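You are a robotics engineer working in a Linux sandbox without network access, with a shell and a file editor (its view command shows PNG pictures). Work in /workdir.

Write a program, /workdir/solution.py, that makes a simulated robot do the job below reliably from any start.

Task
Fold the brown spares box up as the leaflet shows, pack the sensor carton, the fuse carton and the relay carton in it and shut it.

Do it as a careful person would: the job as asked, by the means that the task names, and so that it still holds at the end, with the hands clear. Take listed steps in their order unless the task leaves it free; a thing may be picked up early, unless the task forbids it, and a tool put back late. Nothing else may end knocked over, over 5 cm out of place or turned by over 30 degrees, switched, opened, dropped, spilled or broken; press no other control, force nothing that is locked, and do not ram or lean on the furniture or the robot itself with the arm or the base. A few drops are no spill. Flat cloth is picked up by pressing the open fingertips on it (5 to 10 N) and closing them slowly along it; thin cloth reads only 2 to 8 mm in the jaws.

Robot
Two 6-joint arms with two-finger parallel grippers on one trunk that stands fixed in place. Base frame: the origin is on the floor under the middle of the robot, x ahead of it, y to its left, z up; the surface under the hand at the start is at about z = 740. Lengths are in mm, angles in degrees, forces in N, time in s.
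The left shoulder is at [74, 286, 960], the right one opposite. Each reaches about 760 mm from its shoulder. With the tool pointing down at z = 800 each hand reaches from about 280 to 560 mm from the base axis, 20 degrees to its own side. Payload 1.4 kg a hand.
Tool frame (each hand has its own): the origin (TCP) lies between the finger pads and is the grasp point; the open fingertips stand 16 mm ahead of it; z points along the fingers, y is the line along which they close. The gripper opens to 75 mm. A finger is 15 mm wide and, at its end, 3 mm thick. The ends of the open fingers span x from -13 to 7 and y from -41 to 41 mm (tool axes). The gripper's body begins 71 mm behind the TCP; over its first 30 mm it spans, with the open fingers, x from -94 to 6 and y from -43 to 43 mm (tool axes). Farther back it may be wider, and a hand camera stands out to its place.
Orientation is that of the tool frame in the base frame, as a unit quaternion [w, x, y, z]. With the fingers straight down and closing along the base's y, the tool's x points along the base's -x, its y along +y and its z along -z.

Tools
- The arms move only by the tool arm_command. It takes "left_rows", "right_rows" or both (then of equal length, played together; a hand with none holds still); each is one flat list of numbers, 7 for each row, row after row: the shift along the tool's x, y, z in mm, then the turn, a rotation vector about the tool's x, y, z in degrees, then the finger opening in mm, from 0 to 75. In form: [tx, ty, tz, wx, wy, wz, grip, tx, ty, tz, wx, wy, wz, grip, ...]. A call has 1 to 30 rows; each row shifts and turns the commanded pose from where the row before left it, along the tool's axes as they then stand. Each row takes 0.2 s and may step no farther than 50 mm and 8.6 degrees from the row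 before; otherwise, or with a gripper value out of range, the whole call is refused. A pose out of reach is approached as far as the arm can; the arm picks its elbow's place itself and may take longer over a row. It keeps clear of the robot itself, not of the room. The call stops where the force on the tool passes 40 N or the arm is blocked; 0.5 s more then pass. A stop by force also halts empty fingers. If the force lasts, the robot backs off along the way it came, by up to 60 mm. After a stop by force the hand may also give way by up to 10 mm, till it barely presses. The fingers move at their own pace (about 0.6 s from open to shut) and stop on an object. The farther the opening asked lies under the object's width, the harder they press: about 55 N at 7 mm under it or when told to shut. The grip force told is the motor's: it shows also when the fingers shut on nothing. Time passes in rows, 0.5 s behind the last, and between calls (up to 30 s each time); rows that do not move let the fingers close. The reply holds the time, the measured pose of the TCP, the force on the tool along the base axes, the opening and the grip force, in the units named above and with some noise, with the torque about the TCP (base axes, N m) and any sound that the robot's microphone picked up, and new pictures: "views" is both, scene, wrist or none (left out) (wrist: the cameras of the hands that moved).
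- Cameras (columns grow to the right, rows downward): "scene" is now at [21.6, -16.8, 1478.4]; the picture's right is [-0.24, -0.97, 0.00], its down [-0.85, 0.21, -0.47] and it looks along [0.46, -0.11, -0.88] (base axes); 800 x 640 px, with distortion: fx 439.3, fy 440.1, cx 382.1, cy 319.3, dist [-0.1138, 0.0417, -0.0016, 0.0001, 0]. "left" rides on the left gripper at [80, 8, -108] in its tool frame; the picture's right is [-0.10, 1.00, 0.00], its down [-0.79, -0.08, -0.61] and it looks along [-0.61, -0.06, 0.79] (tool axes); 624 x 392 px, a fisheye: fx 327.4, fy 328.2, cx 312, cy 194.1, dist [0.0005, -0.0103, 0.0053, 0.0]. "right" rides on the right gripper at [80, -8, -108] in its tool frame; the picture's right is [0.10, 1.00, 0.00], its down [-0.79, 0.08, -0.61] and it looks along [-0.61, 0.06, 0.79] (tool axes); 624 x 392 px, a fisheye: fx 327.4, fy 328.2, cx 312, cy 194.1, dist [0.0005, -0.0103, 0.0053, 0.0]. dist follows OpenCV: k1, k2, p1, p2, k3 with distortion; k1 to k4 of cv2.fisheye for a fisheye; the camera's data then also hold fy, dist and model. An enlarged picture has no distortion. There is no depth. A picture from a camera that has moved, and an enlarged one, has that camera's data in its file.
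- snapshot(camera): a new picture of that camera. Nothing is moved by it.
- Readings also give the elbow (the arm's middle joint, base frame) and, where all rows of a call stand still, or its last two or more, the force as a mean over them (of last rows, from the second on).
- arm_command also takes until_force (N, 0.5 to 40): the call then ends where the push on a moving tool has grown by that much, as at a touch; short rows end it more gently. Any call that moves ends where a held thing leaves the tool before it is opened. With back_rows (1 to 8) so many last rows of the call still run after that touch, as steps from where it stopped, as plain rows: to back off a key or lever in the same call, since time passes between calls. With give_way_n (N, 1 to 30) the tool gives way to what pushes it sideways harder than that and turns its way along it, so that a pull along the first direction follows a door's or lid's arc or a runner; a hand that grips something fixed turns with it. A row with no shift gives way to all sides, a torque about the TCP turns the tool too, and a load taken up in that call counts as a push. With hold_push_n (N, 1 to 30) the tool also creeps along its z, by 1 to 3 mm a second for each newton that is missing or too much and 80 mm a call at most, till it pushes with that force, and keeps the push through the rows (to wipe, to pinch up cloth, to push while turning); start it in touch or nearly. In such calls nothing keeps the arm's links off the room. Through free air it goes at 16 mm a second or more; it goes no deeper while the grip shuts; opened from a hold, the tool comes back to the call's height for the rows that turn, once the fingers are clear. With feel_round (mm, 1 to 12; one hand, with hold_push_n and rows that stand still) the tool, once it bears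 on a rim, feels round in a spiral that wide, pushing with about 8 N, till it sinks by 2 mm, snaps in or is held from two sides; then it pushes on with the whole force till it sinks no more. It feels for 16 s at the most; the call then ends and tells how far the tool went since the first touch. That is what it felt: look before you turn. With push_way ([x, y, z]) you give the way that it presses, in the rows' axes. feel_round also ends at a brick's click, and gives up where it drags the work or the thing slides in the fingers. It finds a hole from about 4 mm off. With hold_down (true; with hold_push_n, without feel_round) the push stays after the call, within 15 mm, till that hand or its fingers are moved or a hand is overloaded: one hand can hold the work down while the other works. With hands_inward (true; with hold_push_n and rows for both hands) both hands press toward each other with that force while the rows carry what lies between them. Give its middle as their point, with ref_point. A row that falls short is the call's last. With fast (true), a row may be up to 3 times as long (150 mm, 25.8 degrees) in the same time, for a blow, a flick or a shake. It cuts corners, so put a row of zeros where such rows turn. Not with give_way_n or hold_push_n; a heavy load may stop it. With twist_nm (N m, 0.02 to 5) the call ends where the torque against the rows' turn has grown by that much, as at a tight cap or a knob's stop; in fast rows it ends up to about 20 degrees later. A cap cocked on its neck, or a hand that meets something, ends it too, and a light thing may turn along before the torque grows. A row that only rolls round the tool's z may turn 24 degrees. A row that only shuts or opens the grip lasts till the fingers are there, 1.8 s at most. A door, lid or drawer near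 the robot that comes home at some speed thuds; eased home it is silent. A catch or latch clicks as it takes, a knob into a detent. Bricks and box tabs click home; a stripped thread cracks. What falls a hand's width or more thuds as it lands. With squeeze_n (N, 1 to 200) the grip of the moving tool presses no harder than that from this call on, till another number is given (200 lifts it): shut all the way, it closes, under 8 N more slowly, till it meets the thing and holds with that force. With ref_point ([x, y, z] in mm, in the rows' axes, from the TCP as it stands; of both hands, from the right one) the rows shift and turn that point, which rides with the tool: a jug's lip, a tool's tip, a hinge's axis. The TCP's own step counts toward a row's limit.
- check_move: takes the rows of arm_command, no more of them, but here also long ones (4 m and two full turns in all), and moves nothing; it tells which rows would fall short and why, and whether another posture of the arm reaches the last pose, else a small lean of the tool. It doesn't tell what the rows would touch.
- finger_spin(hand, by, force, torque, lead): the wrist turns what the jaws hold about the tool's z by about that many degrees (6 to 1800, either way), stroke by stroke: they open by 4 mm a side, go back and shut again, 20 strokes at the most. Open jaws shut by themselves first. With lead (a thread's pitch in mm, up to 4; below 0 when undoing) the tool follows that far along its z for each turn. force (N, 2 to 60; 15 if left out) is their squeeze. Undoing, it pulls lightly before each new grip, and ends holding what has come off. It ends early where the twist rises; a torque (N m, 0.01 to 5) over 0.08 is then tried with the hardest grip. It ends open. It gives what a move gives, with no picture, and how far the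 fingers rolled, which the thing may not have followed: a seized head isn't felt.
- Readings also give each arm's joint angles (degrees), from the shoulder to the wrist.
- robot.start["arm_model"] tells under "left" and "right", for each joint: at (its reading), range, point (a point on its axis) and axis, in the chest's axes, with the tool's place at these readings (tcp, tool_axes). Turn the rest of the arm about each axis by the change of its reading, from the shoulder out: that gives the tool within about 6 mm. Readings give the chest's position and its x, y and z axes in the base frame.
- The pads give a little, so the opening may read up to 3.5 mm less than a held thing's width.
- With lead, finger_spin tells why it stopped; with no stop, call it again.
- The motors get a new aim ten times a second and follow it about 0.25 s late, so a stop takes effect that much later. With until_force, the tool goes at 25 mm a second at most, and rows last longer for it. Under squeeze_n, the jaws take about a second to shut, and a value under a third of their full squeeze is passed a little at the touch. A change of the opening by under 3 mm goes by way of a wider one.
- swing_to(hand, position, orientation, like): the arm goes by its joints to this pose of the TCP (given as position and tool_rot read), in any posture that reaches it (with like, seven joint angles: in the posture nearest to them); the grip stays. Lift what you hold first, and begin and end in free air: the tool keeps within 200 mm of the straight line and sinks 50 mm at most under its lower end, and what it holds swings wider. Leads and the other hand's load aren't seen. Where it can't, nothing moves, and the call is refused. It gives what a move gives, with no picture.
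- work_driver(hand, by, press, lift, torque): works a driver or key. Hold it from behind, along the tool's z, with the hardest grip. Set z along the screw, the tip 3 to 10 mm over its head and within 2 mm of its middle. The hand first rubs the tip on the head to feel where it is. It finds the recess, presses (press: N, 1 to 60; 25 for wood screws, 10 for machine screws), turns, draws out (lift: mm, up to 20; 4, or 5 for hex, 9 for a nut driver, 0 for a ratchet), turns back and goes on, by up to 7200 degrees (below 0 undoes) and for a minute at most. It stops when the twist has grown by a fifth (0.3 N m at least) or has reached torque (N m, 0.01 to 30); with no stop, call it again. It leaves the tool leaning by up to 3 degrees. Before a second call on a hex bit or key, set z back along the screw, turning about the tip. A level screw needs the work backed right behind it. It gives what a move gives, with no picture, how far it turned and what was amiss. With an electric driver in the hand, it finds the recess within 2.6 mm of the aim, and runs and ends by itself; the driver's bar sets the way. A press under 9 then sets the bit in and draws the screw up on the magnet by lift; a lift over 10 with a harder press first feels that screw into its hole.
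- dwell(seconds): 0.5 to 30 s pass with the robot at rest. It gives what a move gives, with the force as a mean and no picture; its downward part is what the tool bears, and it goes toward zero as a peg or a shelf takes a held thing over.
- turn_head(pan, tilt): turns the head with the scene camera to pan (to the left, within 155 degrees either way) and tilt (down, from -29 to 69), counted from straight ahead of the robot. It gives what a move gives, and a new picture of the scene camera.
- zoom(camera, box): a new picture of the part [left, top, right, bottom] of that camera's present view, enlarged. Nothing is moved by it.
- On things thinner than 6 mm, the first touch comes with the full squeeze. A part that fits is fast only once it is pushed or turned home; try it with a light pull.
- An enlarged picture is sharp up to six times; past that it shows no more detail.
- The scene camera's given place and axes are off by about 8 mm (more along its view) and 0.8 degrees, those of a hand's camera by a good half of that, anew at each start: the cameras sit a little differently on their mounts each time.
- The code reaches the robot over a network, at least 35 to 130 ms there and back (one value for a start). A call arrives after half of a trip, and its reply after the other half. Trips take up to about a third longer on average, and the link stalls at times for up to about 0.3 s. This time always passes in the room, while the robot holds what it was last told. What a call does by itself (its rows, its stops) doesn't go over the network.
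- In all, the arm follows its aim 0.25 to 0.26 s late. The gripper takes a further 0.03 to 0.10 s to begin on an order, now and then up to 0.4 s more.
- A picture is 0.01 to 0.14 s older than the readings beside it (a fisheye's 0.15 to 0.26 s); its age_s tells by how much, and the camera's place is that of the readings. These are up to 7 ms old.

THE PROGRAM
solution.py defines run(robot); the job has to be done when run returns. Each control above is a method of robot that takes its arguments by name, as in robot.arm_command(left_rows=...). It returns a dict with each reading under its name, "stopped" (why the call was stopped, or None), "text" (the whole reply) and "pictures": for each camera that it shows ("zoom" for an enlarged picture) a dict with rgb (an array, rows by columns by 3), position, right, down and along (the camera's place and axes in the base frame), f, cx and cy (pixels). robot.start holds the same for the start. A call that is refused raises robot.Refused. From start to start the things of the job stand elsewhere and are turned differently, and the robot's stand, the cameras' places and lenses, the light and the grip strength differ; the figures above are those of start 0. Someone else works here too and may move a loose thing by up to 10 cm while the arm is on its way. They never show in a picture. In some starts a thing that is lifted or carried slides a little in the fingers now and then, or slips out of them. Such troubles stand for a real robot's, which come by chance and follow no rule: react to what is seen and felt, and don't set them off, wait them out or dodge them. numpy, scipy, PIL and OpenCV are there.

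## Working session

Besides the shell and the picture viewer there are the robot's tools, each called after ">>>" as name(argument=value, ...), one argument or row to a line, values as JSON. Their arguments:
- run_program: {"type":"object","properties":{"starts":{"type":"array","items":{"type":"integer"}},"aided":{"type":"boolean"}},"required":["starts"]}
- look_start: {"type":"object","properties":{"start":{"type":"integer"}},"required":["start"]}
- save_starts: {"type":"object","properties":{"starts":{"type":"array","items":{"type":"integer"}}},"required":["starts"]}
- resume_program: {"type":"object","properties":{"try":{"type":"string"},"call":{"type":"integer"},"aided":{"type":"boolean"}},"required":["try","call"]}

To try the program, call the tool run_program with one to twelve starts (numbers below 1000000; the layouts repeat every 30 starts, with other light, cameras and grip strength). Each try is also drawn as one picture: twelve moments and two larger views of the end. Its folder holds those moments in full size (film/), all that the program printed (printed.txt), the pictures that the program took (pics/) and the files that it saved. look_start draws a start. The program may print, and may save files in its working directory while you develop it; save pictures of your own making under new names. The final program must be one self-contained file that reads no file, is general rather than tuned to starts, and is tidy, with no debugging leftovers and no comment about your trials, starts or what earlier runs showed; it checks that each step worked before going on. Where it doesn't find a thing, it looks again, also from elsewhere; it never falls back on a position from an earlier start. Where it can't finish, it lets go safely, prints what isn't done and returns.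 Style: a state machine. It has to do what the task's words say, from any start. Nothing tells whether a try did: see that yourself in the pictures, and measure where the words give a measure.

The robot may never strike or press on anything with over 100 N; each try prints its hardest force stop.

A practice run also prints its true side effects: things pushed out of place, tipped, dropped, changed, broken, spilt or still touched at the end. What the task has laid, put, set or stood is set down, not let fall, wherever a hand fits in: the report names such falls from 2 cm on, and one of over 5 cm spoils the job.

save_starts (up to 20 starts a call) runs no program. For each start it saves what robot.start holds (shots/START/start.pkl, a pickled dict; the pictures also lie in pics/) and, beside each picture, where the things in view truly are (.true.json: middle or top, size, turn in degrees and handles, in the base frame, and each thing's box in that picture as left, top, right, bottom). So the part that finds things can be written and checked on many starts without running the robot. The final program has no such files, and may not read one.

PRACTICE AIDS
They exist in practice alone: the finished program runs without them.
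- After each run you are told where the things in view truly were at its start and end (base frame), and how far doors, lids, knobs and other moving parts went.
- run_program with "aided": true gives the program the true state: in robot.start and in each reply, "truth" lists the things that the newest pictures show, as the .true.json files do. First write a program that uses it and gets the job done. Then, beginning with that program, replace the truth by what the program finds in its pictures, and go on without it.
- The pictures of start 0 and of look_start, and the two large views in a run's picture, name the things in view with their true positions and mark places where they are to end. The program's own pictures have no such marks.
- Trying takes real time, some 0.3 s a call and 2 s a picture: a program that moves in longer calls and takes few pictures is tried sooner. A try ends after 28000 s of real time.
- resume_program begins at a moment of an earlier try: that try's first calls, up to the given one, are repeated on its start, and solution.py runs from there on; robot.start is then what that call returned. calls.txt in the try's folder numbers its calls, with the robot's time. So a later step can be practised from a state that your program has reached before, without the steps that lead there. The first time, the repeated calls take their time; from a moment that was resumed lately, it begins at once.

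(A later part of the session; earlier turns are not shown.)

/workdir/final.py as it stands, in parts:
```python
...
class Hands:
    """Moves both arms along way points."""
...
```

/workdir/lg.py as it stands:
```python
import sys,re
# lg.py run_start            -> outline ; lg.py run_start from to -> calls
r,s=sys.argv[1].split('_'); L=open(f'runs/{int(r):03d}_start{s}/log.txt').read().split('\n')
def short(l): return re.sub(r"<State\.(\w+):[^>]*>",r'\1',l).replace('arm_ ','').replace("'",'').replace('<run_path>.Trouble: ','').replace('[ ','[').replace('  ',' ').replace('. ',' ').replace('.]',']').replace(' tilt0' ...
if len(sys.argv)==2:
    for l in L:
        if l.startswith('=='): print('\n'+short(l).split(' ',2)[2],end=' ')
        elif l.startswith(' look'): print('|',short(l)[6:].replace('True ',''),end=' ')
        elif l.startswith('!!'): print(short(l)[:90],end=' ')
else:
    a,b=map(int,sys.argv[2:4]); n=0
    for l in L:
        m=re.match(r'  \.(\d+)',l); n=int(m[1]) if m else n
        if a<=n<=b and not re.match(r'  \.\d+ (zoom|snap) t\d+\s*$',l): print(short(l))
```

```bash
cd /workdir && python lg.py 123_179 223 250 | grep -v "look\|carry" | sed -E 's/ [sfr]\[[0-9]+, [^]]*\]//g' | cut -c1-175; for s in 170 174; do awk '/== SHUT shut 0/,/ look/' runs/123_start$s/log.txt | sed -n 5,9p | sed -E 's/ [sfr]\[[0-9]+, [^]]*\]//g; s/arm_ //; s/ +/ /g' | cut -c1-175; echo; done
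```

```text
== SHUT shut 0 t708 ck221
 .224 t716 r[-2 231 159] e[-2 0 1] F[-5 -1 0] a8 g1/0 l[1 -79 -3] e[1 -3 -3] F[3 -5 18] a35 g0/43 
 .225 t722 r[1 25 113] e[1 8 45] F[-3 -2 2] a-8 g0/44 l[1 -79 -3] e[1 -3 -3] F[3 -5 18] a35 g0/43 L=32 BW=91 box[382 -21 -87]
 .226 t727 r[2 15 71] e[2 -2 2] F[1 0 4] a-44 g0/44 l[1 -79 -3] e[1 -3 -3] F[4 -5 17] a36 g0/43 LBE=91 L=59
 .227 t732 r[4 16 67] e[4 -1 -1] F[0 0 3] a-44 g0/44 l[0 -57 82] e[0 -2 1] F[0 -1 3] a5 g42/0 L=67 box[382 -22 -87]
 .228 t734 r[7 137 72] e[1 -3 2] F[0 0 -3] a-21 g0/43 l[0 -57 81] e[0 -2 1] F[1 -1 3] a5 g42/0 
 .229 t738 r[7 73 -2] e[1 3 -2] F[1 2 19] a-19 g0/43 l[0 -56 81] e[0 -1 0] F[1 0 2] a5 g42/0 
 .230 t744 r[7 72 -2] e[1 2 -2] F[1 6 20] a-19 g0/44 l[-3 13 66] e[-3 65 19] F[6 -5 7] a13 g47/6 LBE=88 L=60 LF=147 BW=80 box[384 -23 -88]
 .231 t747 r[7 73 -2] e[1 3 -2] F[-2 2 20] a-19 g0/44 l[-7 -25 65] e[-7 27 17] F[-4 6 5] a5 g63/5 L=55 LF=134 BW=91 box[385 -6 -89]
 .232 t749 r[3 119 60] e[-3 -1 0] F[1 0 -2] a-20 g0/44 l[-7 -33 65] e[-7 19 17] F[0 2 5] a4 g65/8 L=58 LF=129 box[384 -2 -89]
 .233 t751 l[-3 -73 191] e[-3 -3 -4] F[1 1 -2] a9 g64/0 L=38 LF=82 BW=50 box[382 20 -88]
 .234 t754 r[24 168 217] e[-5 0 1] F[0 -1 -2] a-24 g0/44 l[9 -157 214] e[-4 -3 -1] F[-6 1 2] a24 g64/0 
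 .236 t757 l[51 -279 199] e[-1 -1 -1] F[-6 -1 2] a20 g0/44 
 .237 t763 r[1 -71 21] e[1 -3 3] F[-1 -3 3] a-0 g9/36 IW=98 box[382 22 -88]
 .238 t767 r[-9 -29 217] e[-9 -5 9] F[5 5 -2] a-2 g32/0 box[384 -17 -89]
 .239 t770 r[29 226 189] e[0 2 3] F[0 0 3] a-24 g32/0 l[17 -108 186] e[0 -1 0] F[5 -2 -2] a25 g0/44 
== SHUT shut 1 t770 ck238
 .241 t776 r[-2 148 172] e[-2 -1 1] F[-5 -3 0] a4 g0/39 l[3 -80 -3] e[3 -4 -3] F[3 -4 18] a35 g0/44 
 .242 t783 r[4 15 77] e[4 -2 9] F[0 0 4] a-32 g0/39 l[3 -80 -3] e[3 -4 -3] F[2 -4 18] a35 g0/44 L=63 BW=86 box[384 -18 -89]
 .243 t785 r[1 17 68] e[1 0 0] F[0 0 3] a-44 g0/40 l[3 -80 -3] e[3 -4 -3] F[4 -5 17] a35 g0/44 L=67 BW=88
 .244 t790 r[3 17 66] e[3 0 -2] F[1 -1 3] a-44 g0/39 l[1 -55 82] e[1 -1 1] F[-1 -1 2] a2 g42/0 BW=90
 .245 t792 r[6 137 72] e[0 -3 2] F[0 -1 -3] a-21 g0/39 l[0 -54 81] e[0 -1 0] F[0 -1 2] a3 g42/0 
 .246 t795 r[7 73 -2] e[1 3 -2] F[1 2 19] a-19 g0/39 l[0 -54 80] e[0 -1 0] F[0 0 3] a3 g42/0 box[384 -17 -89]
 .247 t802 r[7 72 -2] e[1 2 -2] F[1 6 19] a-19 g0/38 l[-3 18 63] e[-3 70 16] F[6 -4 8] a14 g47/4 L=58 LF=147 BW=79 box[387 -13 -90]
 .248 t805 r[7 73 -2] e[1 3 -2] F[0 3 20] a-19 g0/39 l[-8 -30 66] e[-8 23 19] F[-1 3 4] a4 g62/4 L=48 LF=136 BW=91 box[391 16 -90]
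 .249 t808 r[6 122 61] e[0 2 1] F[0 -1 -2] a-20 g0/39 l[-8 -35 65] e[-8 18 18] F[1 0 10] a3 g64/8 LF=139 box[390 21 -91]
 .250 t810 l[-4 -73 194] e[-4 -3 -1] F[1 0 -3] a10 g64/0 L=39 LF=85 BW=50 box[388 56 -91]
 .224 t718 r[ 4 16 67] e[ 4 -1 -1] F[ 0 -1 3] a-45 g0/44 l[ 1 -54 81] e[1 0 0] F[0 0 3] a2 g42/0 L=68
 .225 t720 r[ 6 138 70] e[ 0 -2 0] F[ 0 -1 -3] a-21 g0/45 l[ 1 -54 80] e[ 1 0 -1] F[0 0 4] a2 g42/0 
 .226 t723 r[ 5 72 -3] e[-1 2 -3] F[ 2 2 19] a-19 g0/45 l[ 0 -54 80] e[ 0 0 -1] F[0 1 4] a3 g42/0 LBE=90
 .227 t731 r[ 5 71 -2] e[-1 1 -2] F[ 1 6 19] a-20 g0/44 l[ 1 -31 51] e[ 1 21 3] F[ 5 -12 8] a4 g50/19 BW=86 L=87 LF=102 box[388 -22 -89] tilt0
 .228 t733 r[ 5 72 -3] e[-1 2 -3] F[ 1 1 18] a-19 g0/45 l[ 1 -46 42] e[ 1 7 -5] F[-4 5 1] a-1 g64/0 L=94 LF=85 box[386 -11 -90] tilt0

 .217 t704 r[ 4 17 66] e[ 4 0 -2] F[-1 -1 2] a-45 g0/46 l[ 3 -57 82] e[ 3 -3 1] F[ 0 -1 3] a3 g42/0 L=68 box[396 -20 -86] tilt0
 .218 t706 r[ 5 140 74] e[-1 0 4] F[ 1 0 -4] a-21 g0/46 l[ 3 -56 81] e[ 3 -2 0] F[0 0 3] a3 g42/0 
 .219 t709 r[ 7 74 -3] e[ 1 4 -3] F[ 0 1 19] a-19 g0/46 l[ 2 -56 80] e[ 2 -2 0] F[-1 -1 2] a4 g42/0 
 .220 t716 r[ 7 73 -3] e[ 1 3 -3] F[-2 6 19] a-19 g0/46 l[ 1 -28 54] e[ 1 24 6] F[ 4 -12 8] a5 g49/17 BW=86 L=84 LF=106 box[396 -22 -86] tilt1
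 .221 t718 r[ 7 74 -3] e[ 1 4 -3] F[-1 1 19] a-19 g0/46 l[ 1 -45 44] e[ 1 7 -4] F[-5 6 0] a-0 g64/1 L=92 LF=87 box[394 -17 -86] tilt0
```

```bash
cd /workdir && grep "== SHUT shut 0" runs/123_start174/log.txt runs/123_start175/log.txt; cat > steps.py <<'EOF'
def _t(keys,steps,f=through):
    if np.size(steps)==6: Hands.ROWS_PER_CALL=3
    return f(keys,steps)
globals()['through']=_t
EOF
echo '{"stop":[],"tmax":720,"resume":"/workdir/runs/123_start179/ck_221.pkl","watch":{},"ck":0,"patch":"exec(open(\"/workdir/steps.py\").read(),globals())"}' > cfg.json; awk '/== SHUT shut 0/,/== SHUT press/' runs/123_start175/log.txt | grep "LF=" | sed -E 's/ [sfr]\[[0-9]+, [^]]*\]//g; s/r\[[^]]*\] e\[[^]]*\] F\[[^]]*\] a\S* g[0-9/]* //; s/arm_ //; s/ +/ /g' | cut -c1-130
```

```text
runs/123_start174/log.txt:== SHUT shut 0 t680 ck211
runs/123_start175/log.txt:== SHUT shut 0 t696 ck220
 .229 t732 l[-1 -9 72] e[-1 43 25] F[ 4 -9 13] a8 g48/6 BW=83 LF=131 box[391 -22 -88] tilt0
 .230 t734 l[ -3 -42 49] e[-3 10 1] F[-4 4 2] a-0 g64/0 BW=90 LF=94 L=85 box[390 -17 -88] tilt0
 .232 t739 l[ -1 -68 191] e[-1 2 -4] F[ 2 -1 -3] a10 g64/0 RBE=86 BW=50 LBE=86 LF=74 L=47 box[389 -12 -88] tilt0
 look True 0.98 [394. -12. -88.] [ 4. 0. -0.] BW=48/50 L=50/47 LF=68/74
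 .241 t774 l[ 2 -26 53] e[ 2 26 6] F[ 4 -11 7] a4 g49/16 BW=86 LF=105 L=86 box[389 -13 -88] tilt1
 .242 t776 l[ 1 -45 43] e[ 1 8 -5] F[-4 4 1] a-1 g64/1 LF=86 L=93 box[388 1 -88] tilt0
 look True 0.99 [392. 0. -88.] [ 4. -0. 0.] BW=87/87 L=96/93 LF=77/86
```

>>> resume_program(
  try="123_start179",
  call=221,
  aided=true,
)

```text
start 179: the program ran to its end; ended at 767 s after 28 calls; force stops 0; side effects: none; picture: runs/124_start179/film.png
truly, at the start (base frame, mm): brown spares box middle [464.0, -144.0, 741.0], turned 94.0 degrees; sensor carton middle [406.0, 298.0, 752.0], turned -38.0 degrees; brown spares box inside top [462.0, -144.0, 743.0], turned 94.0 degrees; fuse carton middle [568.0, -375.0, 750.0], turned -152.0 degrees; relay carton middle [366.0, -336.0, 753.0], turned -66.0 degrees; brown spares box right lid wing middle [277.0, -47.0, 741.0], turned to 0.0 degrees (shut 90.0, open 0.0); brown spares box left back ear middle [384.0, -271.0, 741.0], turned to 0.0 degrees (shut 90.0, open 0.0); brown spares box left lid wing middle [294.0, -269.0, 741.0], turned to 0.0 degrees (shut 90.0, open 0.0); brown spares box right back ear middle [365.0, -31.0, 741.0], turned to 0.0 degrees (shut 90.0, open 0.0); brown spares box left side middle [473.0, -265.0, 741.0], turned to 0.0 degrees (shut 90.0, open 0.0); brown spares box lid middle [288.0, -158.0, 741.0], turned to -0.0 degrees (shut 90.0, open 0.0); brown spares box lid flap middle [207.0, -164.0, 741.0], turned to -0.0 degrees (shut 90.0, open 0.0); brown spares box back wall middle [374.0, -151.0, 741.0], turned to -0.0 degrees (shut 90.0, open 0.0); brown spares box right side middle [455.0, -24.0, 741.0], turned to 0.0 degrees (shut 90.0, open 0.0); brown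 spares box left front ear middle [565.0, -257.0, 741.0], turned to 0.0 degrees (shut 90.0, open 0.0); brown spares box front wall middle [555.0, -137.0, 741.0], turned to -0.0 degrees (shut 90.0, open 0.0)
truly, at the end (base frame, mm): brown spares box middle [385.0, 58.0, 741.0], turned 179.0 degrees; sensor carton middle [443.0, 51.0, 755.0], turned 180.0 degrees; brown spares box inside top [385.0, 57.0, 743.0], turned 179.0 degrees; fuse carton middle [382.0, 54.0, 753.0], turned 178.0 degrees; relay carton middle [324.0, 50.0, 756.0], turned 179.0 degrees; brown spares box lid flap middle [384.0, 2.0, 905.0], turned to 70.4 degrees (shut 90.0, open 0.0); brown spares box lid middle [383.0, -25.0, 837.0], turned to 48.2 degrees (shut 90.0, open 0.0); brown spares box back wall middle [383.0, -25.0, 757.0], turned to 52.0 degrees (shut 90.0, open 0.0); brown spares box right lid wing middle [289.0, -9.0, 837.0], turned to 99.3 degrees (shut 90.0, open 0.0); brown spares box left lid wing middle [478.0, -13.0, 837.0], turned to 99.7 degrees (shut 90.0, open 0.0); brown spares box left back ear middle [464.0, -13.0, 761.0], turned to 87.3 degrees (shut 90.0, open 0.0); brown spares box right back ear middle [303.0, -7.0, 761.0], turned to 92.8 degrees (shut 90.0, open 0.0); brown spares box wall top middle [386.0, 127.0, 780.0], turned to 82.7 degrees (shut 90.0, open 0.0); brown spares box inner wall middle [386.0, 123.0, 762.0], turned to 96.1 degrees (shut 90.0, open 0.0); brown spares box front wall middle [387.0, 130.0, 761.0], turned to 89.2 degrees (shut 90.0, open 0.0); brown spares box right side middle [283.0, 60.0, 761.0], turned to 88.4 degrees (shut 90.0, open 0.0)
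truly, parts that move: brown spares box right lid wing turns from 90 (shut) to 0 (open) degrees: 0 at the start, 0 to 171.1 on the way, 99.3 at the end; brown spares box left back ear turns from 90 (shut) to 0 (open) degrees: 0 at the start, -73.6 to 157.2 on the way, 87.3 at the end; brown spares box left lid wing turns from 90 (shut) to 0 (open) degrees: 0 at the start, 0 to 171 on the way, 99.7 at the end; brown spares box right back ear turns from 90 (shut) to 0 (open) degrees: 0 at the start, -74.1 to 162.1 on the way, 92.8 at the end; brown spares box left side turns from 90 (shut) to 0 (open) degrees: 0 at the start, -0.1 to 159 on the way, 88.3 at the end; brown spares box lid turns from 90 (shut) to 0 (open) degrees: -0 at the start, -0.6 to 82.6 on the way, 48.2 at the end; brown spares box lid flap turns from 90 (shut) to 0 (open) degrees: -0 at the start, -0 to 130.3 on the way, 70.4 at the end; brown spares box back wall turns from 90 (shut) to 0 (open) degrees: -0 at the start, -0.6 to 90.8 on the way, 52 at the end
Not done: shutting the lid
SHUT t767 {'clear': 2, 'slide': 3}
```

```bash
cd /workdir; cat > tk.sh <<'EOF'
# tk.sh RUNDIR : left hand + hinge trace of the tuck
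awk '/== SHUT shut/,/== SHUT press/' runs/$1/log.txt | grep -E " l\[.* g([3-7][0-9])/| look" | sed -E 's/ [sfr]\[[0-9]+, [^]]*\]//g; s/r\[[^]]*\] e\[[^]]*\] F\[[^]]*\] a\S* g[0-9/]* //; s/ e\[[^]]*\]//; s/arm_ t[0-9]*//; s/ +/ /g; s/ tilt0//' | cut -c1-110
EOF
sh tk.sh 124_start179
```

```text
 .227 l[ 0 -57 82] F[-1 -1 3] a5 g42/0 LBE=90 L=67 box[382 -22 -87]
 .228 l[ 0 -56 81] F[ 0 -1 3] a5 g42/0 
 .229 l[ 0 -56 80] F[0 0 3] a5 g42/0 
 .230 l[ -1 -50 80] F[ 5 -5 1] a6 g42/0 
 .231 l[ 1 -39 77] F[ 1 -5 3] a7 g43/2 BW=85 L=73 LF=74 box[382 -25 -87]
 .232 l[ 2 -30 77] F[ 0 -5 3] a9 g43/1 LF=98
 .233 l[ 2 -22 76] F[-3 -5 4] a10 g43/2 LF=120
 .234 l[-1 10 82] F[-2 1 1] a21 g40/3 LBE=88 BW=80 L=54 LF=130 box[383 -23 -88]
 .235 l[-2 18 82] F[ 6 -2 6] a21 g43/7 BW=77 L=49 LF=108 box[384 -20 -88]
 .236 l[-4 26 75] F[6 0 6] a19 g43/5 BW=67 L=54 LF=85 box[385 -13 -89]
 .237 l[-5 29 70] F[ 5 -3 5] a17 g43/4 BW=50 L=69 LF=80 box[385 -5 -89]
 .238 l[-6 24 65] F[ 3 -3 6] a15 g45/3 LBE=91 BW=40 L=79 LF=78 box[386 4 -89]
 .239 l[-8 14 65] F[ 4 -1 6] a12 g49/3 LBE=109 RBE=111 LF=83 box[387 11 -89]
 .240 l[-9 7 64] F[ 5 -1 7] a10 g50/5 LBE=94 RBE=97 BW=37 LF=79 box[387 19 -89]
 .241 l[-10 -10 62] F[-2 3 6] a7 g61/3 LBE=109 RBE=110 BW=41 LF=73 box[388 27 -89]
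 .242 l[-10 -24 62] F[-5 7 6] a5 g64/3 LBE=114 RBE=115 BW=38 L=83 box[388 42 -90]
 .243 l[-10 -25 61] F[-5 6 5] a5 g64/3 box[388 43 -90]
 .244 l[ -9 -26 61] F[-5 5 4] a4 g64/3
 .245 l[ -9 -26 61] F[-5 6 6] a4 g64/3 
 .246 l[ -5 -40 75] F[0 1 2] a1 g64/0 !stopped in row 3 (left hand): the held thing left the tool; the command
 .247 l[ -5 -47 97] F[ 0 2 -2] a-1 g64/0 L=52 LF=70 box[385 58 -91]
 .248 l[ -5 -63 166] F[-6 5 2] a8 g64/0 BW=53 L=49
 .249 l[ -3 -69 185] F[ 0 -1 -2] a11 g64/0 
```

```bash
cd /workdir && cat cfg.json && wc -l p?.py && grep -n "def \|^class " p5.py p6.py && cat tk.sh steps.py
```

```text
{"stop":[],"tmax":720,"resume":"/workdir/runs/123_start179/ck_221.pkl","watch":{},"ck":0,"patch":"exec(open(\"/workdir/steps.py\").read(),globals())"}
  190 p1.py
  330 p2.py
  348 p3.py
  298 p4.py
  463 p5.py
  308 p6.py
 1937 total
p5.py:11:def press(point, axes, force, top):
p5.py:17:def lift_off(point, axes, top):
p5.py:21:def pinch(point, axes, shut=0):
p5.py:27:def unpinch(point, axes, shut=0, top=70):
p5.py:32:def through(keys, steps):
p5.py:39:def plan_slide(scene, goal):
p5.py:46:    def frames(detour, end=1.0, count=16):
p5.py:51:    def cost(detour):
p5.py:62:def slide_blank(hands, scene, goal):
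p5.py:85:def view_blank(hands, box, attempt):
p5.py:95:def crease_by_edge(hands, scene, side, grip, lean, force):
p5.py:100:    def pad(x, z, inward=0, down=0):
p5.py:103:    def arc(angle, push=force, radius=237):
p5.py:120:def crease_from_below(hands, scene, side):
p5.py:125:    def arc(angle):
p5.py:139:def raise_side(hands, box, side):
p5.py:144:    def arc(angle, inward, onward):
p5.py:162:def fold_ears(hands, box, side, ends, attempt):
p5.py:168:    def arc(end, angle, z=None):
p5.py:186:def crease_wall(hands, box, end, angle, goal):
p5.py:192:    def tipped(by):
p5.py:204:def square_sides(hands, box, attempt):
p5.py:217:def rolling(*keys):
p5.py:223:def raise_front(hands, box):
p5.py:229:    def begin(first, *rest):
p5.py:233:    def on_inner_wall(angle, bent, push, gap=0):
p5.py:238:    def astride(angle, grip, gap=0):
p5.py:262:def roll_front(hands, box):
p5.py:275:def squeeze_front(hands, box):
p5.py:297:def seat_tabs(hands, box, attempt):
p5.py:308:def bend_lid_tab(play, y, hold_x, pitch, strength):
p5.py:312:    def finger(x, z, lean=52, inward=0, up=0):
p5.py:316:    def path(*keys):
p5.py:331:def overfold_tab(hands, play, y, pitch, last, seconds):
p5.py:333:    def jaws(z, grip, lean=-3, inward=0, down=0):
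p5.py:337:    def closing(grip):
p5.py:350:def carry_by_side(hands, box, goal):
p5.py:357:def carry_by_front(hands, box, goal):
p5.py:364:def sideways(box, shift=0):
p5.py:369:def lid_point(angle, along, outside, back=None):
p5.py:377:def raise_lid(hands, box):
p5.py:382:    def under(angle, push=2.5):
p5.py:395:def lower_lid(hands, box):
p5.py:400:    def hook(angle, above=0):
p5.py:414:def on_lid(angle, along, grip, lean, inward, down, above=0):
p5.py:420:def tucking(flap):
p5.py:434:def steer_flap(hands, box, keys):
p5.py:449:def press_lid_home(hands, box):
p5.py:451:    def finger(angle, above=0):
p6.py:3:class State(Enum):
p6.py:30:def side_hinges(side):
p6.py:34:class GiveUp(Exception):
p6.py:38:class Job:
p6.py:42:    def __init__(self, robot):
p6.py:51:    def box(self):
p6.py:54:    def attempt(self, action, limit):
p6.py:61:    def expect(self, hinges=None, place=None, angles=None):
p6.py:67:    def is_at(self, place, distance, angle):
p6.py:71:    def is_packed(self, name):
p6.py:75:    def carry(self, move, goal):
p6.py:83:    def survey(self):
p6.py:87:    def clear(self):
p6.py:102:    def place(self):
p6.py:112:    def calibrate(self):
p6.py:120:    def crease_sides(self):
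p6.py:141:    def raise_sides(self):
p6.py:150:    def fold_ears(self):
p6.py:158:    def crease_front(self):
p6.py:166:    def roll_front(self):
p6.py:180:    def lock_front(self):
p6.py:189:    def crease_back(self):
p6.py:204:    def fold_wings(self):
p6.py:219:    def fold_flap(self):
p6.py:231:    def raise_back(self):
p6.py:238:    def pack(self):
p6.py:259:    def shut(self):
p6.py:277:    def step(self):
p6.py:289:    def recover(self):
p6.py:297:    def run(self):
p6.py:307:def run(robot):
# tk.sh RUNDIR : left hand + hinge trace of the tuck
awk '/== SHUT shut/,/== SHUT press/' runs/$1/log.txt | grep -E " l\[.* g([3-7][0-9])/| look" | sed -E 's/ [sfr]\[[0-9]+, [^]]*\]//g; s/r\[[^]]*\] e\[[^]]*\] F\[[^]]*\] a\S* g[0-9/]* //; s/ e\[[^]]*\]//; s/arm_ t[0-9]*//; s/ +/ /g; s/ tilt0//' | cut -c1-110
def _t(keys,steps,f=through):
    if np.size(steps)==6: Hands.ROWS_PER_CALL=3
    return f(keys,steps)
globals()['through']=_t
```

```bash
cd /workdir && n=$(grep -n "def lid_point" p5.py | cut -d: -f1); sed -n "$((n-3)),\$p" p5.py
```

```text
    return box.frame @ frame(turn(Z, 90), shift * Y)


def lid_point(angle, along, outside, back=None):
    """In the sideways frame, a point by the lid when that has turned by `angle` in all."""
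    back = min(angle, 90) if back is None else back
    lid = panel_frames({'back': back, 'lid': angle - back})['lid']
    _, y, z = apply(lid, (0, LID_HINGE + along, CARD / 2 - outside))
    return np.array([y, 0, z])


def raise_lid(hands, box):
    """Lift the lid from below until the back wall stands against the ears."""
    play = hands.player(sideways(box))
    hold = np.array([-12, -20, CARD])

    def under(angle, push=2.5):
        cos, sin = cos_sin(angle)
        return Way(lid_point(angle, np.interp(angle, [20, 70], [120, 105]), 3),
                   pointing(90, np.interp(angle, [30, 120], [62, 20]), 180), 0,
                   np.array([-sin, 0, cos]) * push * (angle >= 14))

    play([Way(point, under(0).axes) for point in ((290, 0, 90), (285, 0, 22), (260, 0, 18))] + [under(7)],
         press(hold, HOLDER, 24, 80))
    play([under(angle) for angle in span(7, 108, 3)] + [STILL] * 15)
    play([under(angle, 0) for angle in span(108, 50, 8)] + [Way((240, 0, 150), None)])
    play(helper=lift_off(hold, HOLDER, 70))


def lower_lid(hands, box):
    """Hook the gripper's sloping edge behind the lid and bring it down to the front wall."""
    play = hands.player(sideways(box))
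    start, backstop = box['back'] + box['lid'], pointing(90, 35, 0)

    def hook(angle, above=0):
        lean = np.interp(angle, [70, 115, 140, 156], [-8, 2, 18, 44])
        cos, sin = cos_sin(min(48 + lean, 180 - angle))
        part = np.interp(angle, [start, max(118, start + 20)], [0, 1])
        edge = lid_point(angle, LID_LENGTH, 2, box['back'] + (90 - box['back']) * part)
        tip = edge + np.interp(angle, [130, 156], [45, 68]) * np.array([cos, 0, -sin]) + (4, 0, above)
        return Way(tip, pointing(np.interp(angle, [140, 156], [180, 100]), lean, 180), 0,
                   -4 * part * np.array([sin, 0, cos]))

    play([hook(start, 65)], [Way((-100, 0, 70), backstop), Way((-90, 0, 14), backstop)]
         + press((-76, 0, 0), backstop, 18, 14)[2:])
    play([hook(start, above) for above in (30, 10)] + [hook(angle) for angle in span(start, 156, 3)])


def on_lid(angle, along, grip, lean, inward, down, above=0):
    """The inner fingertip on the lid; the hand leans by `lean` against the lid's normal."""
    point = lid_point(angle, along, 2, 90 - min(inward, 4)) + above * Z
    return touching(point, pointing(90, lean + angle - 180, 0), grip, -grip / 2 * Y, (inward, 0, -down))


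def tucking(flap):
    """Keys of on_lid: the outer finger bends the flap in, taking it the lower the less it is folded.
    Then the hand bears down and eases its jaws, so that the flap slides off the pad behind the wall."""
    more = np.interp(flap, [58, 62], [2, 0])
    return ((159, 112 + 3.5 * more, 42, 24 + 4 * more, 0, 2), (159, 106 + 3 * more, 42, 24 + 4 * more, 1, 2),
            (160, 92 + 2 * more, 42, 27 + 4 * more, 15 - more, 4), (165, 92 + more, 42, 27 + more, 15 - more, 4),
            (177, 92, 42, 7, 15, 10), (177, 92, 48, 5, 9, 9), (177, 92, 54, 2, 2, 6), (177, 92, 64, 1, 0, 3))


# Keys of on_lid: the jaws close on the lid and the edge of a flap that has sprung back too far to be tucked.
PINCHING = ((157, 102, 75, 32, 0, 2), (157, 85, 67, 31, 3, 2), (157, 85, 52, 47, 3, 2), (157, 85, 42, 60, 3, 2),
            *[(157, 85, 38, 64, 3, 2)] * 5, (157, 88, 55, 46, 1, 2), (157, 90, 75, 32, 0, 2), (158, 92, 75, 14, 0, 2))


def steer_flap(hands, box, keys):
    """The left hand takes the lid over from the right one, which then backs the box, and works the flap."""
    play, stop = hands.player(sideways(box)), np.array([70, -6, 0])
    play(helper=[Way((-82, 0, 2), None), Way((-125, 0, 40), None), Way((-120, 0, 135), pointing(90, 10, 0))]
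         + [on_lid(*keys[0], above) for above in span(60, 0, 7)])
    play([Way((45, 0, 85), None), Way(stop + (70, 0, 70), BACKSTOP)])
    play([Way(stop + (x, 0, z), BACKSTOP) for x, z in ((50, 40), (26, 10), (16, 6), (8, 5), (0, 4), (0, 0))]
         + [Way(stop, BACKSTOP, 0, -push * Z) for push in (4, 21)])
    rows = through(keys, [1.5, 3, 4, 4, 1.5, 1.5])
    play([Way(stop, BACKSTOP, 0, (-0.5 * row[4], 0, -21)) for row in rows], [on_lid(*row) for row in rows])
    play([Way(stop + (x, 0, z), BACKSTOP) for x, z in ((0, 0), (8, 4), (50, 60))])
    play(helper=[on_lid(*keys[-1][:4], 0, 0, above) for above in (0, 10, 30, 60)]
         + [Way((-70, 0, 195), pointing(90, 10, 0), None)])


def press_lid_home(hands, box):
    """Push down a lid whose flap is already behind the front wall, until it lies level."""
    def finger(angle, above=0):
        return touching(lid_point(angle, 104, 2) + above * Z, pointing(90, -8, 0), 40, -20 * Y, -Z)

    start, angle = min(box['back'] + box['lid'], 176), 177
    hands.follow({LEFT: [finger(start, above) for above in (60, 20, 8, 0)]}, sideways(box))
    for _ in range(5):
        hands.follow({LEFT: [finger(step) for step in span(start, angle, 1.5)] + [STILL]}, sideways(box))
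        spare = hands.height(LEFT, -20 * Y) - WALL_TOP
        if spare < 0.5:
            break
        start, angle = angle, angle + min(spare + 1, 8) / 1.8
    hands.follow({LEFT: [finger(angle, above) for above in (10, 30, 70)]}, sideways(box))
    return spare < 3
```

```bash
cd /workdir && cat p2.py
```

```text
# -------------------------------------------------------------------- arms

TIP = 16.0
WRIST_TO_TIP = np.array([44.0, 0.0, 166.3 + TIP])
UPPER_ARM, FOREARM, WRIST = np.array([0, 0, 264.0]), np.array([245, 0, 60.0]), 74.0
JOINT_LOW = np.array([-145, -85, 24, -86, -86, -115])
JOINT_HIGH = np.array([145, 115, 172, 86, 86, 115])
JOINT_STIFFNESS = np.array([85, 85, 90, 25, 22, 10])
JOINT_FRICTION = np.array([0.4, 1.0, 0.85, 0.9, 0.85, 0.85])
JOINT_DROOP = np.array([0, 0.2, 0, 0.2, 0, 0])
MAX_JOINT_LEAD, MAX_TOOL_LEAD = 9.0, 128.0
# The hand's outermost corners, from the fingertips.
HAND_CORNERS = np.array([(x, y * side, z) for side in SIDES
                         for x, y, z in ((86, 14, -138), (-94, 43, -88), (6, 43, -88), (0, 24, 0))])
BODY_SLACK, HOLDING = 12.0, 6.0

# A way point: the middle of the fingertips, the tool's axes, the opening, and
# the force that the fingertips are to exert there.
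Way = namedtuple('Way', 'tip axes grip push', defaults=(0, (0, 0, 0)))
STILL = Way(None, None, None, None)
# A hand sways for a while after a move, and its camera with it.
SETTLE = [STILL] * 12
Row = namedtuple('Row', 'numbers way')


def pointing(face, lean=0, toward=None):
    """Tool axes with the fingers down and the gripper's body toward heading
    `face`; the fingertips lean by `lean` toward heading `toward`."""
    toward = face if toward is None else toward
    return turn(heading(toward - 90), lean) @ turn(Z, face) @ np.diag([-1.0, 1, -1])


def touching(point, axes, grip, spot, push=(0, 0, 0)):
    """The way point that brings `spot` of the hand (tool axes) to `point`."""
    return Way(np.asarray(point, float) - axes @ spot, axes, grip, push)


def mirror(way, side):
    """A way point of the right hand, as the hand on `side` would do it."""
    if side == RIGHT:
        return way
    flip = np.diag([-1.0, 1, 1])
    return Way(None if way.tip is None else flip @ way.tip,
               None if way.axes is None else flip @ way.axes @ np.diag([1.0, -1, 1]),
               way.grip, None if way.push is None else flip @ way.push)


def carried(way, transform):
    """The way point after the frame it is given in has been moved."""
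    rotation = transform[:3, :3]
    return Way(None if way.tip is None else apply(transform, way.tip),
               None if way.axes is None else rotation @ way.axes,
               way.grip, None if way.push is None else rotation @ way.push)


def body_gap(pose):
    """How far a hand at this pose stays ahead of the robot's own body."""
    x, _, z = apply(pose, HAND_CORNERS).T
    return (x - np.interp(z, [900, 1020], [185, 140])).min()


class Arm:
    """One arm: its kinematics, its calibration and the pose it was last given."""

    def __init__(self, side, reply):
        self.name = 'right' if side == RIGHT else 'left'
        self.shoulder = np.array([60.0, -300.0 * side, 960.0])
        self.joint_error, self.base_error = np.zeros(6), np.zeros(3)
        self.given_mount = np.linalg.inv(self.reading(reply)) @ camera_frame(reply['pictures'][self.name])
        self.mount = self.given_mount
        self.way = Way(None, None, reply[self.name + '_grip_width'])
        self.restart(reply)

    def reading(self, reply):
        """The frame of the fingertips as the motors tell it."""
        w, *vector = reply[self.name + '_tool_rot']
        size = np.linalg.norm(vector)
        axes = turn(np.array(vector) / size, 2 * np.degrees(np.arctan2(size, w)))
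        return frame(axes, reply[self.name + '_position'] + TIP * axes[:, 2])

    def true_pose(self, reply):
        pose = self.forward(self.inverse(self.reading(reply)) + self.joint_error)[0]
        pose[:3, 3] += self.base_error
        return pose

    def restart(self, reply):
        """Take up the plan from where the arm has come to rest."""
        self.aim = self.reading(reply)
        self.drift = np.zeros(6)
        self.settle(reply)

    def settle(self, reply):
        pose = self.true_pose(reply)
        self.way = Way(pose[:3, 3], pose[:3, :3], self.way.grip, np.zeros(3))
        self.joints = self.inverse(self.reading(reply))

    def forward(self, joints):
        """The fingertips' frame, and its shift (mm) and turn per radian of each joint."""
        links = (20 * X, UPPER_ARM, FOREARM, WRIST * X, 0 * X, 0 * X)
        axes, point, pivots = np.eye(3), self.shoulder, []
        for axis, angle, link in zip((Z, Y, Y, Y, Z, X), joints - [0, 0, 90, 0, 0, 0], links):
            pivots.append((axes @ axis, point))
            axes = axes @ turn(axis, angle)
            point = point + axes @ link
        axes = axes @ turn(Y, 90)
        tip = point + axes @ WRIST_TO_TIP
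        turns, points = map(np.array, zip(*pivots))
        return frame(axes, tip), np.hstack([np.cross(turns, tip - points), turns]).T

    def inverse(self, pose):
        wrist = pose[:3, 3] - pose[:3, :3] @ WRIST_TO_TIP - self.shoulder
        yaw = np.arctan2(wrist[1], wrist[0])
        hand = turn(Z, -np.degrees(yaw)) @ pose[:3, :3] @ turn(Y, -90)
        pitch = np.pi / 2 - np.arctan2(hand[0, 0], -hand[2, 0])
        swing, roll = np.arcsin(hand[1, 0]), np.arctan2(-hand[1, 2], hand[1, 1])
        out = np.hypot(*wrist[:2]) - 20 - WRIST * np.cos(pitch)
        up = wrist[2] + WRIST * np.sin(pitch)
        upper, fore, reach = UPPER_ARM[2], np.linalg.norm(FOREARM), np.hypot(out, up)

        def corner(a, b, opposite):
            return np.arccos(np.clip((a * a + b * b - opposite ** 2) / (2 * a * b), -1, 1))

        lift = np.arctan2(out, up) - corner(upper, reach, fore)
        elbow = np.pi + np.arctan2(FOREARM[2], FOREARM[0]) - corner(upper, fore, reach)
        return np.degrees([yaw, lift, elbow, pitch + np.pi / 2 - lift - elbow, swing, roll])

    def joints_for(self, tip, axes):
        """The readings that put the fingertips truly there, or None if out of reach."""
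        joints = self.inverse(frame(axes, tip - self.base_error)) - self.joint_error
        if (joints < JOINT_LOW).any() or (joints > JOINT_HIGH).any():
            return None
        return joints if body_gap(self.forward(joints)[0]) > -BODY_SLACK else None

    def nearest_joints(self, tip, axes, most=60):
        """Like joints_for, but the tool leans by up to `most` to get there."""
        across = np.cross(tip - self.shoulder, Z)
        across /= np.linalg.norm(across)
        for lean in sorted(range(-most, most + 1), key=abs):
            joints = self.joints_for(tip, turn(across, lean) @ axes)
            if joints is not None:
                return joints
        return None

    def resolve(self, way):
        """Fill in what a way point leaves as it is."""
        return Way(*(old if new is None else new for old, new in zip(self.way, way)))

    def aim_for(self, way):
        """The pose to command so that the soft joints reach `way` and exert its push."""
        joints = self.nearest_joints(way.tip, way.axes)
        if joints is None:
            raise Trouble(f'the {self.name} hand cannot reach {np.round(way.tip)}')
        self.drift = np.clip(self.drift + (joints - self.joints) / 0.12, -1, 1)
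        self.way, self.joints = way, joints
        lever = self.forward(joints)[1][:3]
        lead = lever.T @ way.push / 1000 / JOINT_STIFFNESS
        excess = max(1, np.linalg.norm(lever @ lead) / MAX_TOOL_LEAD,
                     np.degrees(np.abs(lead).max()) / MAX_JOINT_LEAD)
        joints = joints + np.degrees(lead) / excess + JOINT_FRICTION * self.drift - JOINT_DROOP
        pose = self.forward(np.clip(joints, JOINT_LOW - 2, JOINT_HIGH + 2))[0]
        return frame(origin=max(0, -body_gap(pose)) * X) @ pose

    def step_to(self, pose):
        """The shift of the TCP (base axes) and the turn (tool axes) from the last aim."""
        shift = apply(pose, -TIP * Z) - apply(self.aim, -TIP * Z)
        return shift, turn_vector(self.aim[:3, :3].T @ pose[:3, :3])

    def rows_needed(self, pose):
        shift, rotation = self.step_to(pose)
        return 1 + int(max(np.linalg.norm(shift) / 49.5, np.linalg.norm(rotation) / 8.5))

    def rows_to(self, pose, count):
        shift, rotation = self.step_to(pose)
        axes, self.aim = self.aim[:3, :3], pose
        return [Row([*(axes @ turn(rotation, row / count)).T @ shift / count,
                     *rotation / count, np.clip(self.way.grip, 0, 75)], self.way) for row in range(count)]


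class Hands:
    """Moves both arms along way points."""

    ROW_SHIFT, ROW_TURN, ROW_PUSH, ROWS_PER_CALL = 25.0, 6.0, 8.0, 30

    def __init__(self, robot):
        self.robot, self.reply = robot, robot.start
        self.arms = {side: Arm(side, robot.start) for side in SIDES}
        self.clicks = 0
        self.laden = None
        self.fell_short = False
        self.astray = set()

    def plan(self, paths):
        rows = {side: [] for side in paths}
        for index in range(max(map(len, paths.values()))):
            legs, count = {}, 1
            for side, path in paths.items():
                start = self.arms[side].way
                end = self.arms[side].resolve(path[min(index, len(path) - 1)])
                rotation = turn_vector(start.axes.T @ end.axes)
                legs[side] = start, end, rotation
                count = max(count, np.linalg.norm(end.tip - start.tip) / self.ROW_SHIFT,
                            np.linalg.norm(rotation) / self.ROW_TURN,
                            np.linalg.norm(end.push - start.push) / self.ROW_PUSH)
            for part in span(0, count, 1) / count:
                aims = {side: self.arms[side].aim_for(Way(
                    start.tip + (end.tip - start.tip) * part, start.axes @ turn(rotation, part),
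                    start.grip + (end.grip - start.grip) * part,
                    start.push + (end.push - start.push) * part))
                    for side, (start, end, rotation) in legs.items()}
                needed = max(self.arms[side].rows_needed(aim) for side, aim in aims.items())
                for side, aim in aims.items():
                    rows[side] += self.arms[side].rows_to(aim, needed)
        return rows

    def follow(self, paths, work=np.eye(4), retries=2, **options):
        """Play each hand's way points, given in the frame `work`, side by side. Where a
        jolt stops a hand that is pressing or bending card, the rest is tried again."""
        paths = {side: [carried(way, work) for way in path] for side, path in paths.items() if path}
        paths = {**{side: [STILL] for side, arm in self.arms.items() if arm.way.push.any()}, **paths}
        before = {side: dict(vars(self.arms[side])) for side in paths}
        try:
            rows = self.plan(paths)
        except Trouble:
            for side in paths:
                vars(self.arms[side]).update(before[side])
            raise
        total = max(map(len, rows.values()))
        for first in range(0, total, self.ROWS_PER_CALL):
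            last = first + self.ROWS_PER_CALL
            stop = self.send({side: rows[side][first:last] for side in rows}, options if last >= total else {})
            if not stop:
                continue
            where = re.search(r'row (\d+)', stop)
            if where and retries:
                rest = {side: [row.way for row in rows[side][first + int(where[1]) - 1:]] for side in rows}
                pressing = any(np.linalg.norm(path[0].push) > 8 for path in rest.values() if path)
                if ('the force' in stop and pressing and retries > 1) or ('held thing left' in stop and not self.laden):
                    return self.follow(rest, retries=retries - 1, **options)
            raise Trouble(stop)
        if self.fell_short:
            raise Trouble('a hand fell short of its way')
        return None

    def send(self, rows, options):
        """Play these rows; returns why they were stopped, if they were."""
        lists = {self.arms[side].name + '_rows': np.ravel([row.numbers for row in rows[side]]).tolist()
                 for side in rows}
        try:
            self.reply = self.robot.arm_command(**lists, **options)
        except self.robot.Refused as refusal:
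            stop = str(refusal)
        else:
            self.clicks += (self.reply.get('heard') or '').count('click')
            for side in rows:
                if f'{self.arms[side].name} hand out of reach' in self.reply['text']:
                    self.fell_short = True
                    self.astray.add(side)
            stop = self.reply['stopped']
        if stop:
            self.astray.update(SIDES)
            for arm in self.arms.values():
                arm.restart(self.reply)
        return stop

    def player(self, work, side=RIGHT):
        """A function that plays paths written for the right hand leading and the
        left one helping; with side LEFT it plays their mirror image."""
        def play(lead=(), helper=(), **options):
            self.follow({side: [mirror(way, side) for way in lead],
                         -side: [mirror(way, side) for way in helper]}, work, **options)
        return play

    def both(self, path, work, **options):
        """The right hand follows the path and the left one its mirror image."""
        self.player(work)(path, [mirror(way, LEFT) for way in path], **options)

    def wait(self, seconds):
        self.reply = self.robot.dwell(seconds=seconds)

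    def tip(self, side, spot=(0, 0, 0)):
        """Where a spot of the hand (tool axes) has come to rest."""
        return apply(self.arms[side].true_pose(self.reply), spot)

    def height(self, side, spot=(0, 0, 0)):
        return self.tip(side, spot)[2] - TABLE

    def correct_height(self, side, surface):
        """Where a pressing fingertip reads well below the surface, correct the readings and say so."""
        error = surface - self.height(side)
        if error > 4:
            self.arms[side].base_error = self.arms[side].base_error + error * Z
        return error > 4

    def opening(self, side):
        return self.reply[self.arms[side].name + '_grip_width']

    def squeeze(self, side):
        return self.reply[self.arms[side].name + '_gripper_force']

    def resume_aims(self):
        """After rows that were cut short, an arm's commanded pose is known only roughly.
        In free air, give it its aim outright."""
        while self.astray:
            arm = self.arms[self.astray.pop()]
            rotation = np.radians(turn_vector(arm.aim[:3, :3]))
            half = np.linalg.norm(rotation) / 2
            try:
                self.reply = self.robot.swing_to(
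                    hand=arm.name, position=apply(arm.aim, -TIP * Z).tolist(),
                    orientation=np.r_[np.cos(half), rotation * np.sin(half) / (2 * half)].tolist(),
                    like=self.reply[arm.name + '_joint angles'])
            except self.robot.Refused:
                arm.restart(self.reply)

    def let_go(self):
        """Set down what is carried, stop pushing, open the fingers and draw them clear."""
        self.fell_short = False
        if self.laden:
            tip, axes, grip, _ = self.arms[self.laden].way
            side, self.laden = self.laden, None
            if self.squeeze(side) > HOLDING:
                self.follow({side: [Way((*tip[:2], z), axes, grip) for z in span(tip[2], TABLE, 6)]})
        paths = {}
        for side, arm in self.arms.items():
            tip, axes, grip, _ = arm.way
            wide, back = min(75, grip + 20), tip - 40 * axes[:, 2]
            paths[side] = [Way(tip, axes, grip), Way(tip, axes, wide), STILL, Way(back, axes, wide),
                           Way((*back[:2], np.clip(back[2], TABLE + 110, TABLE + 220)), axes, wide)]
        self.follow(paths)
        self.resume_aims()
```

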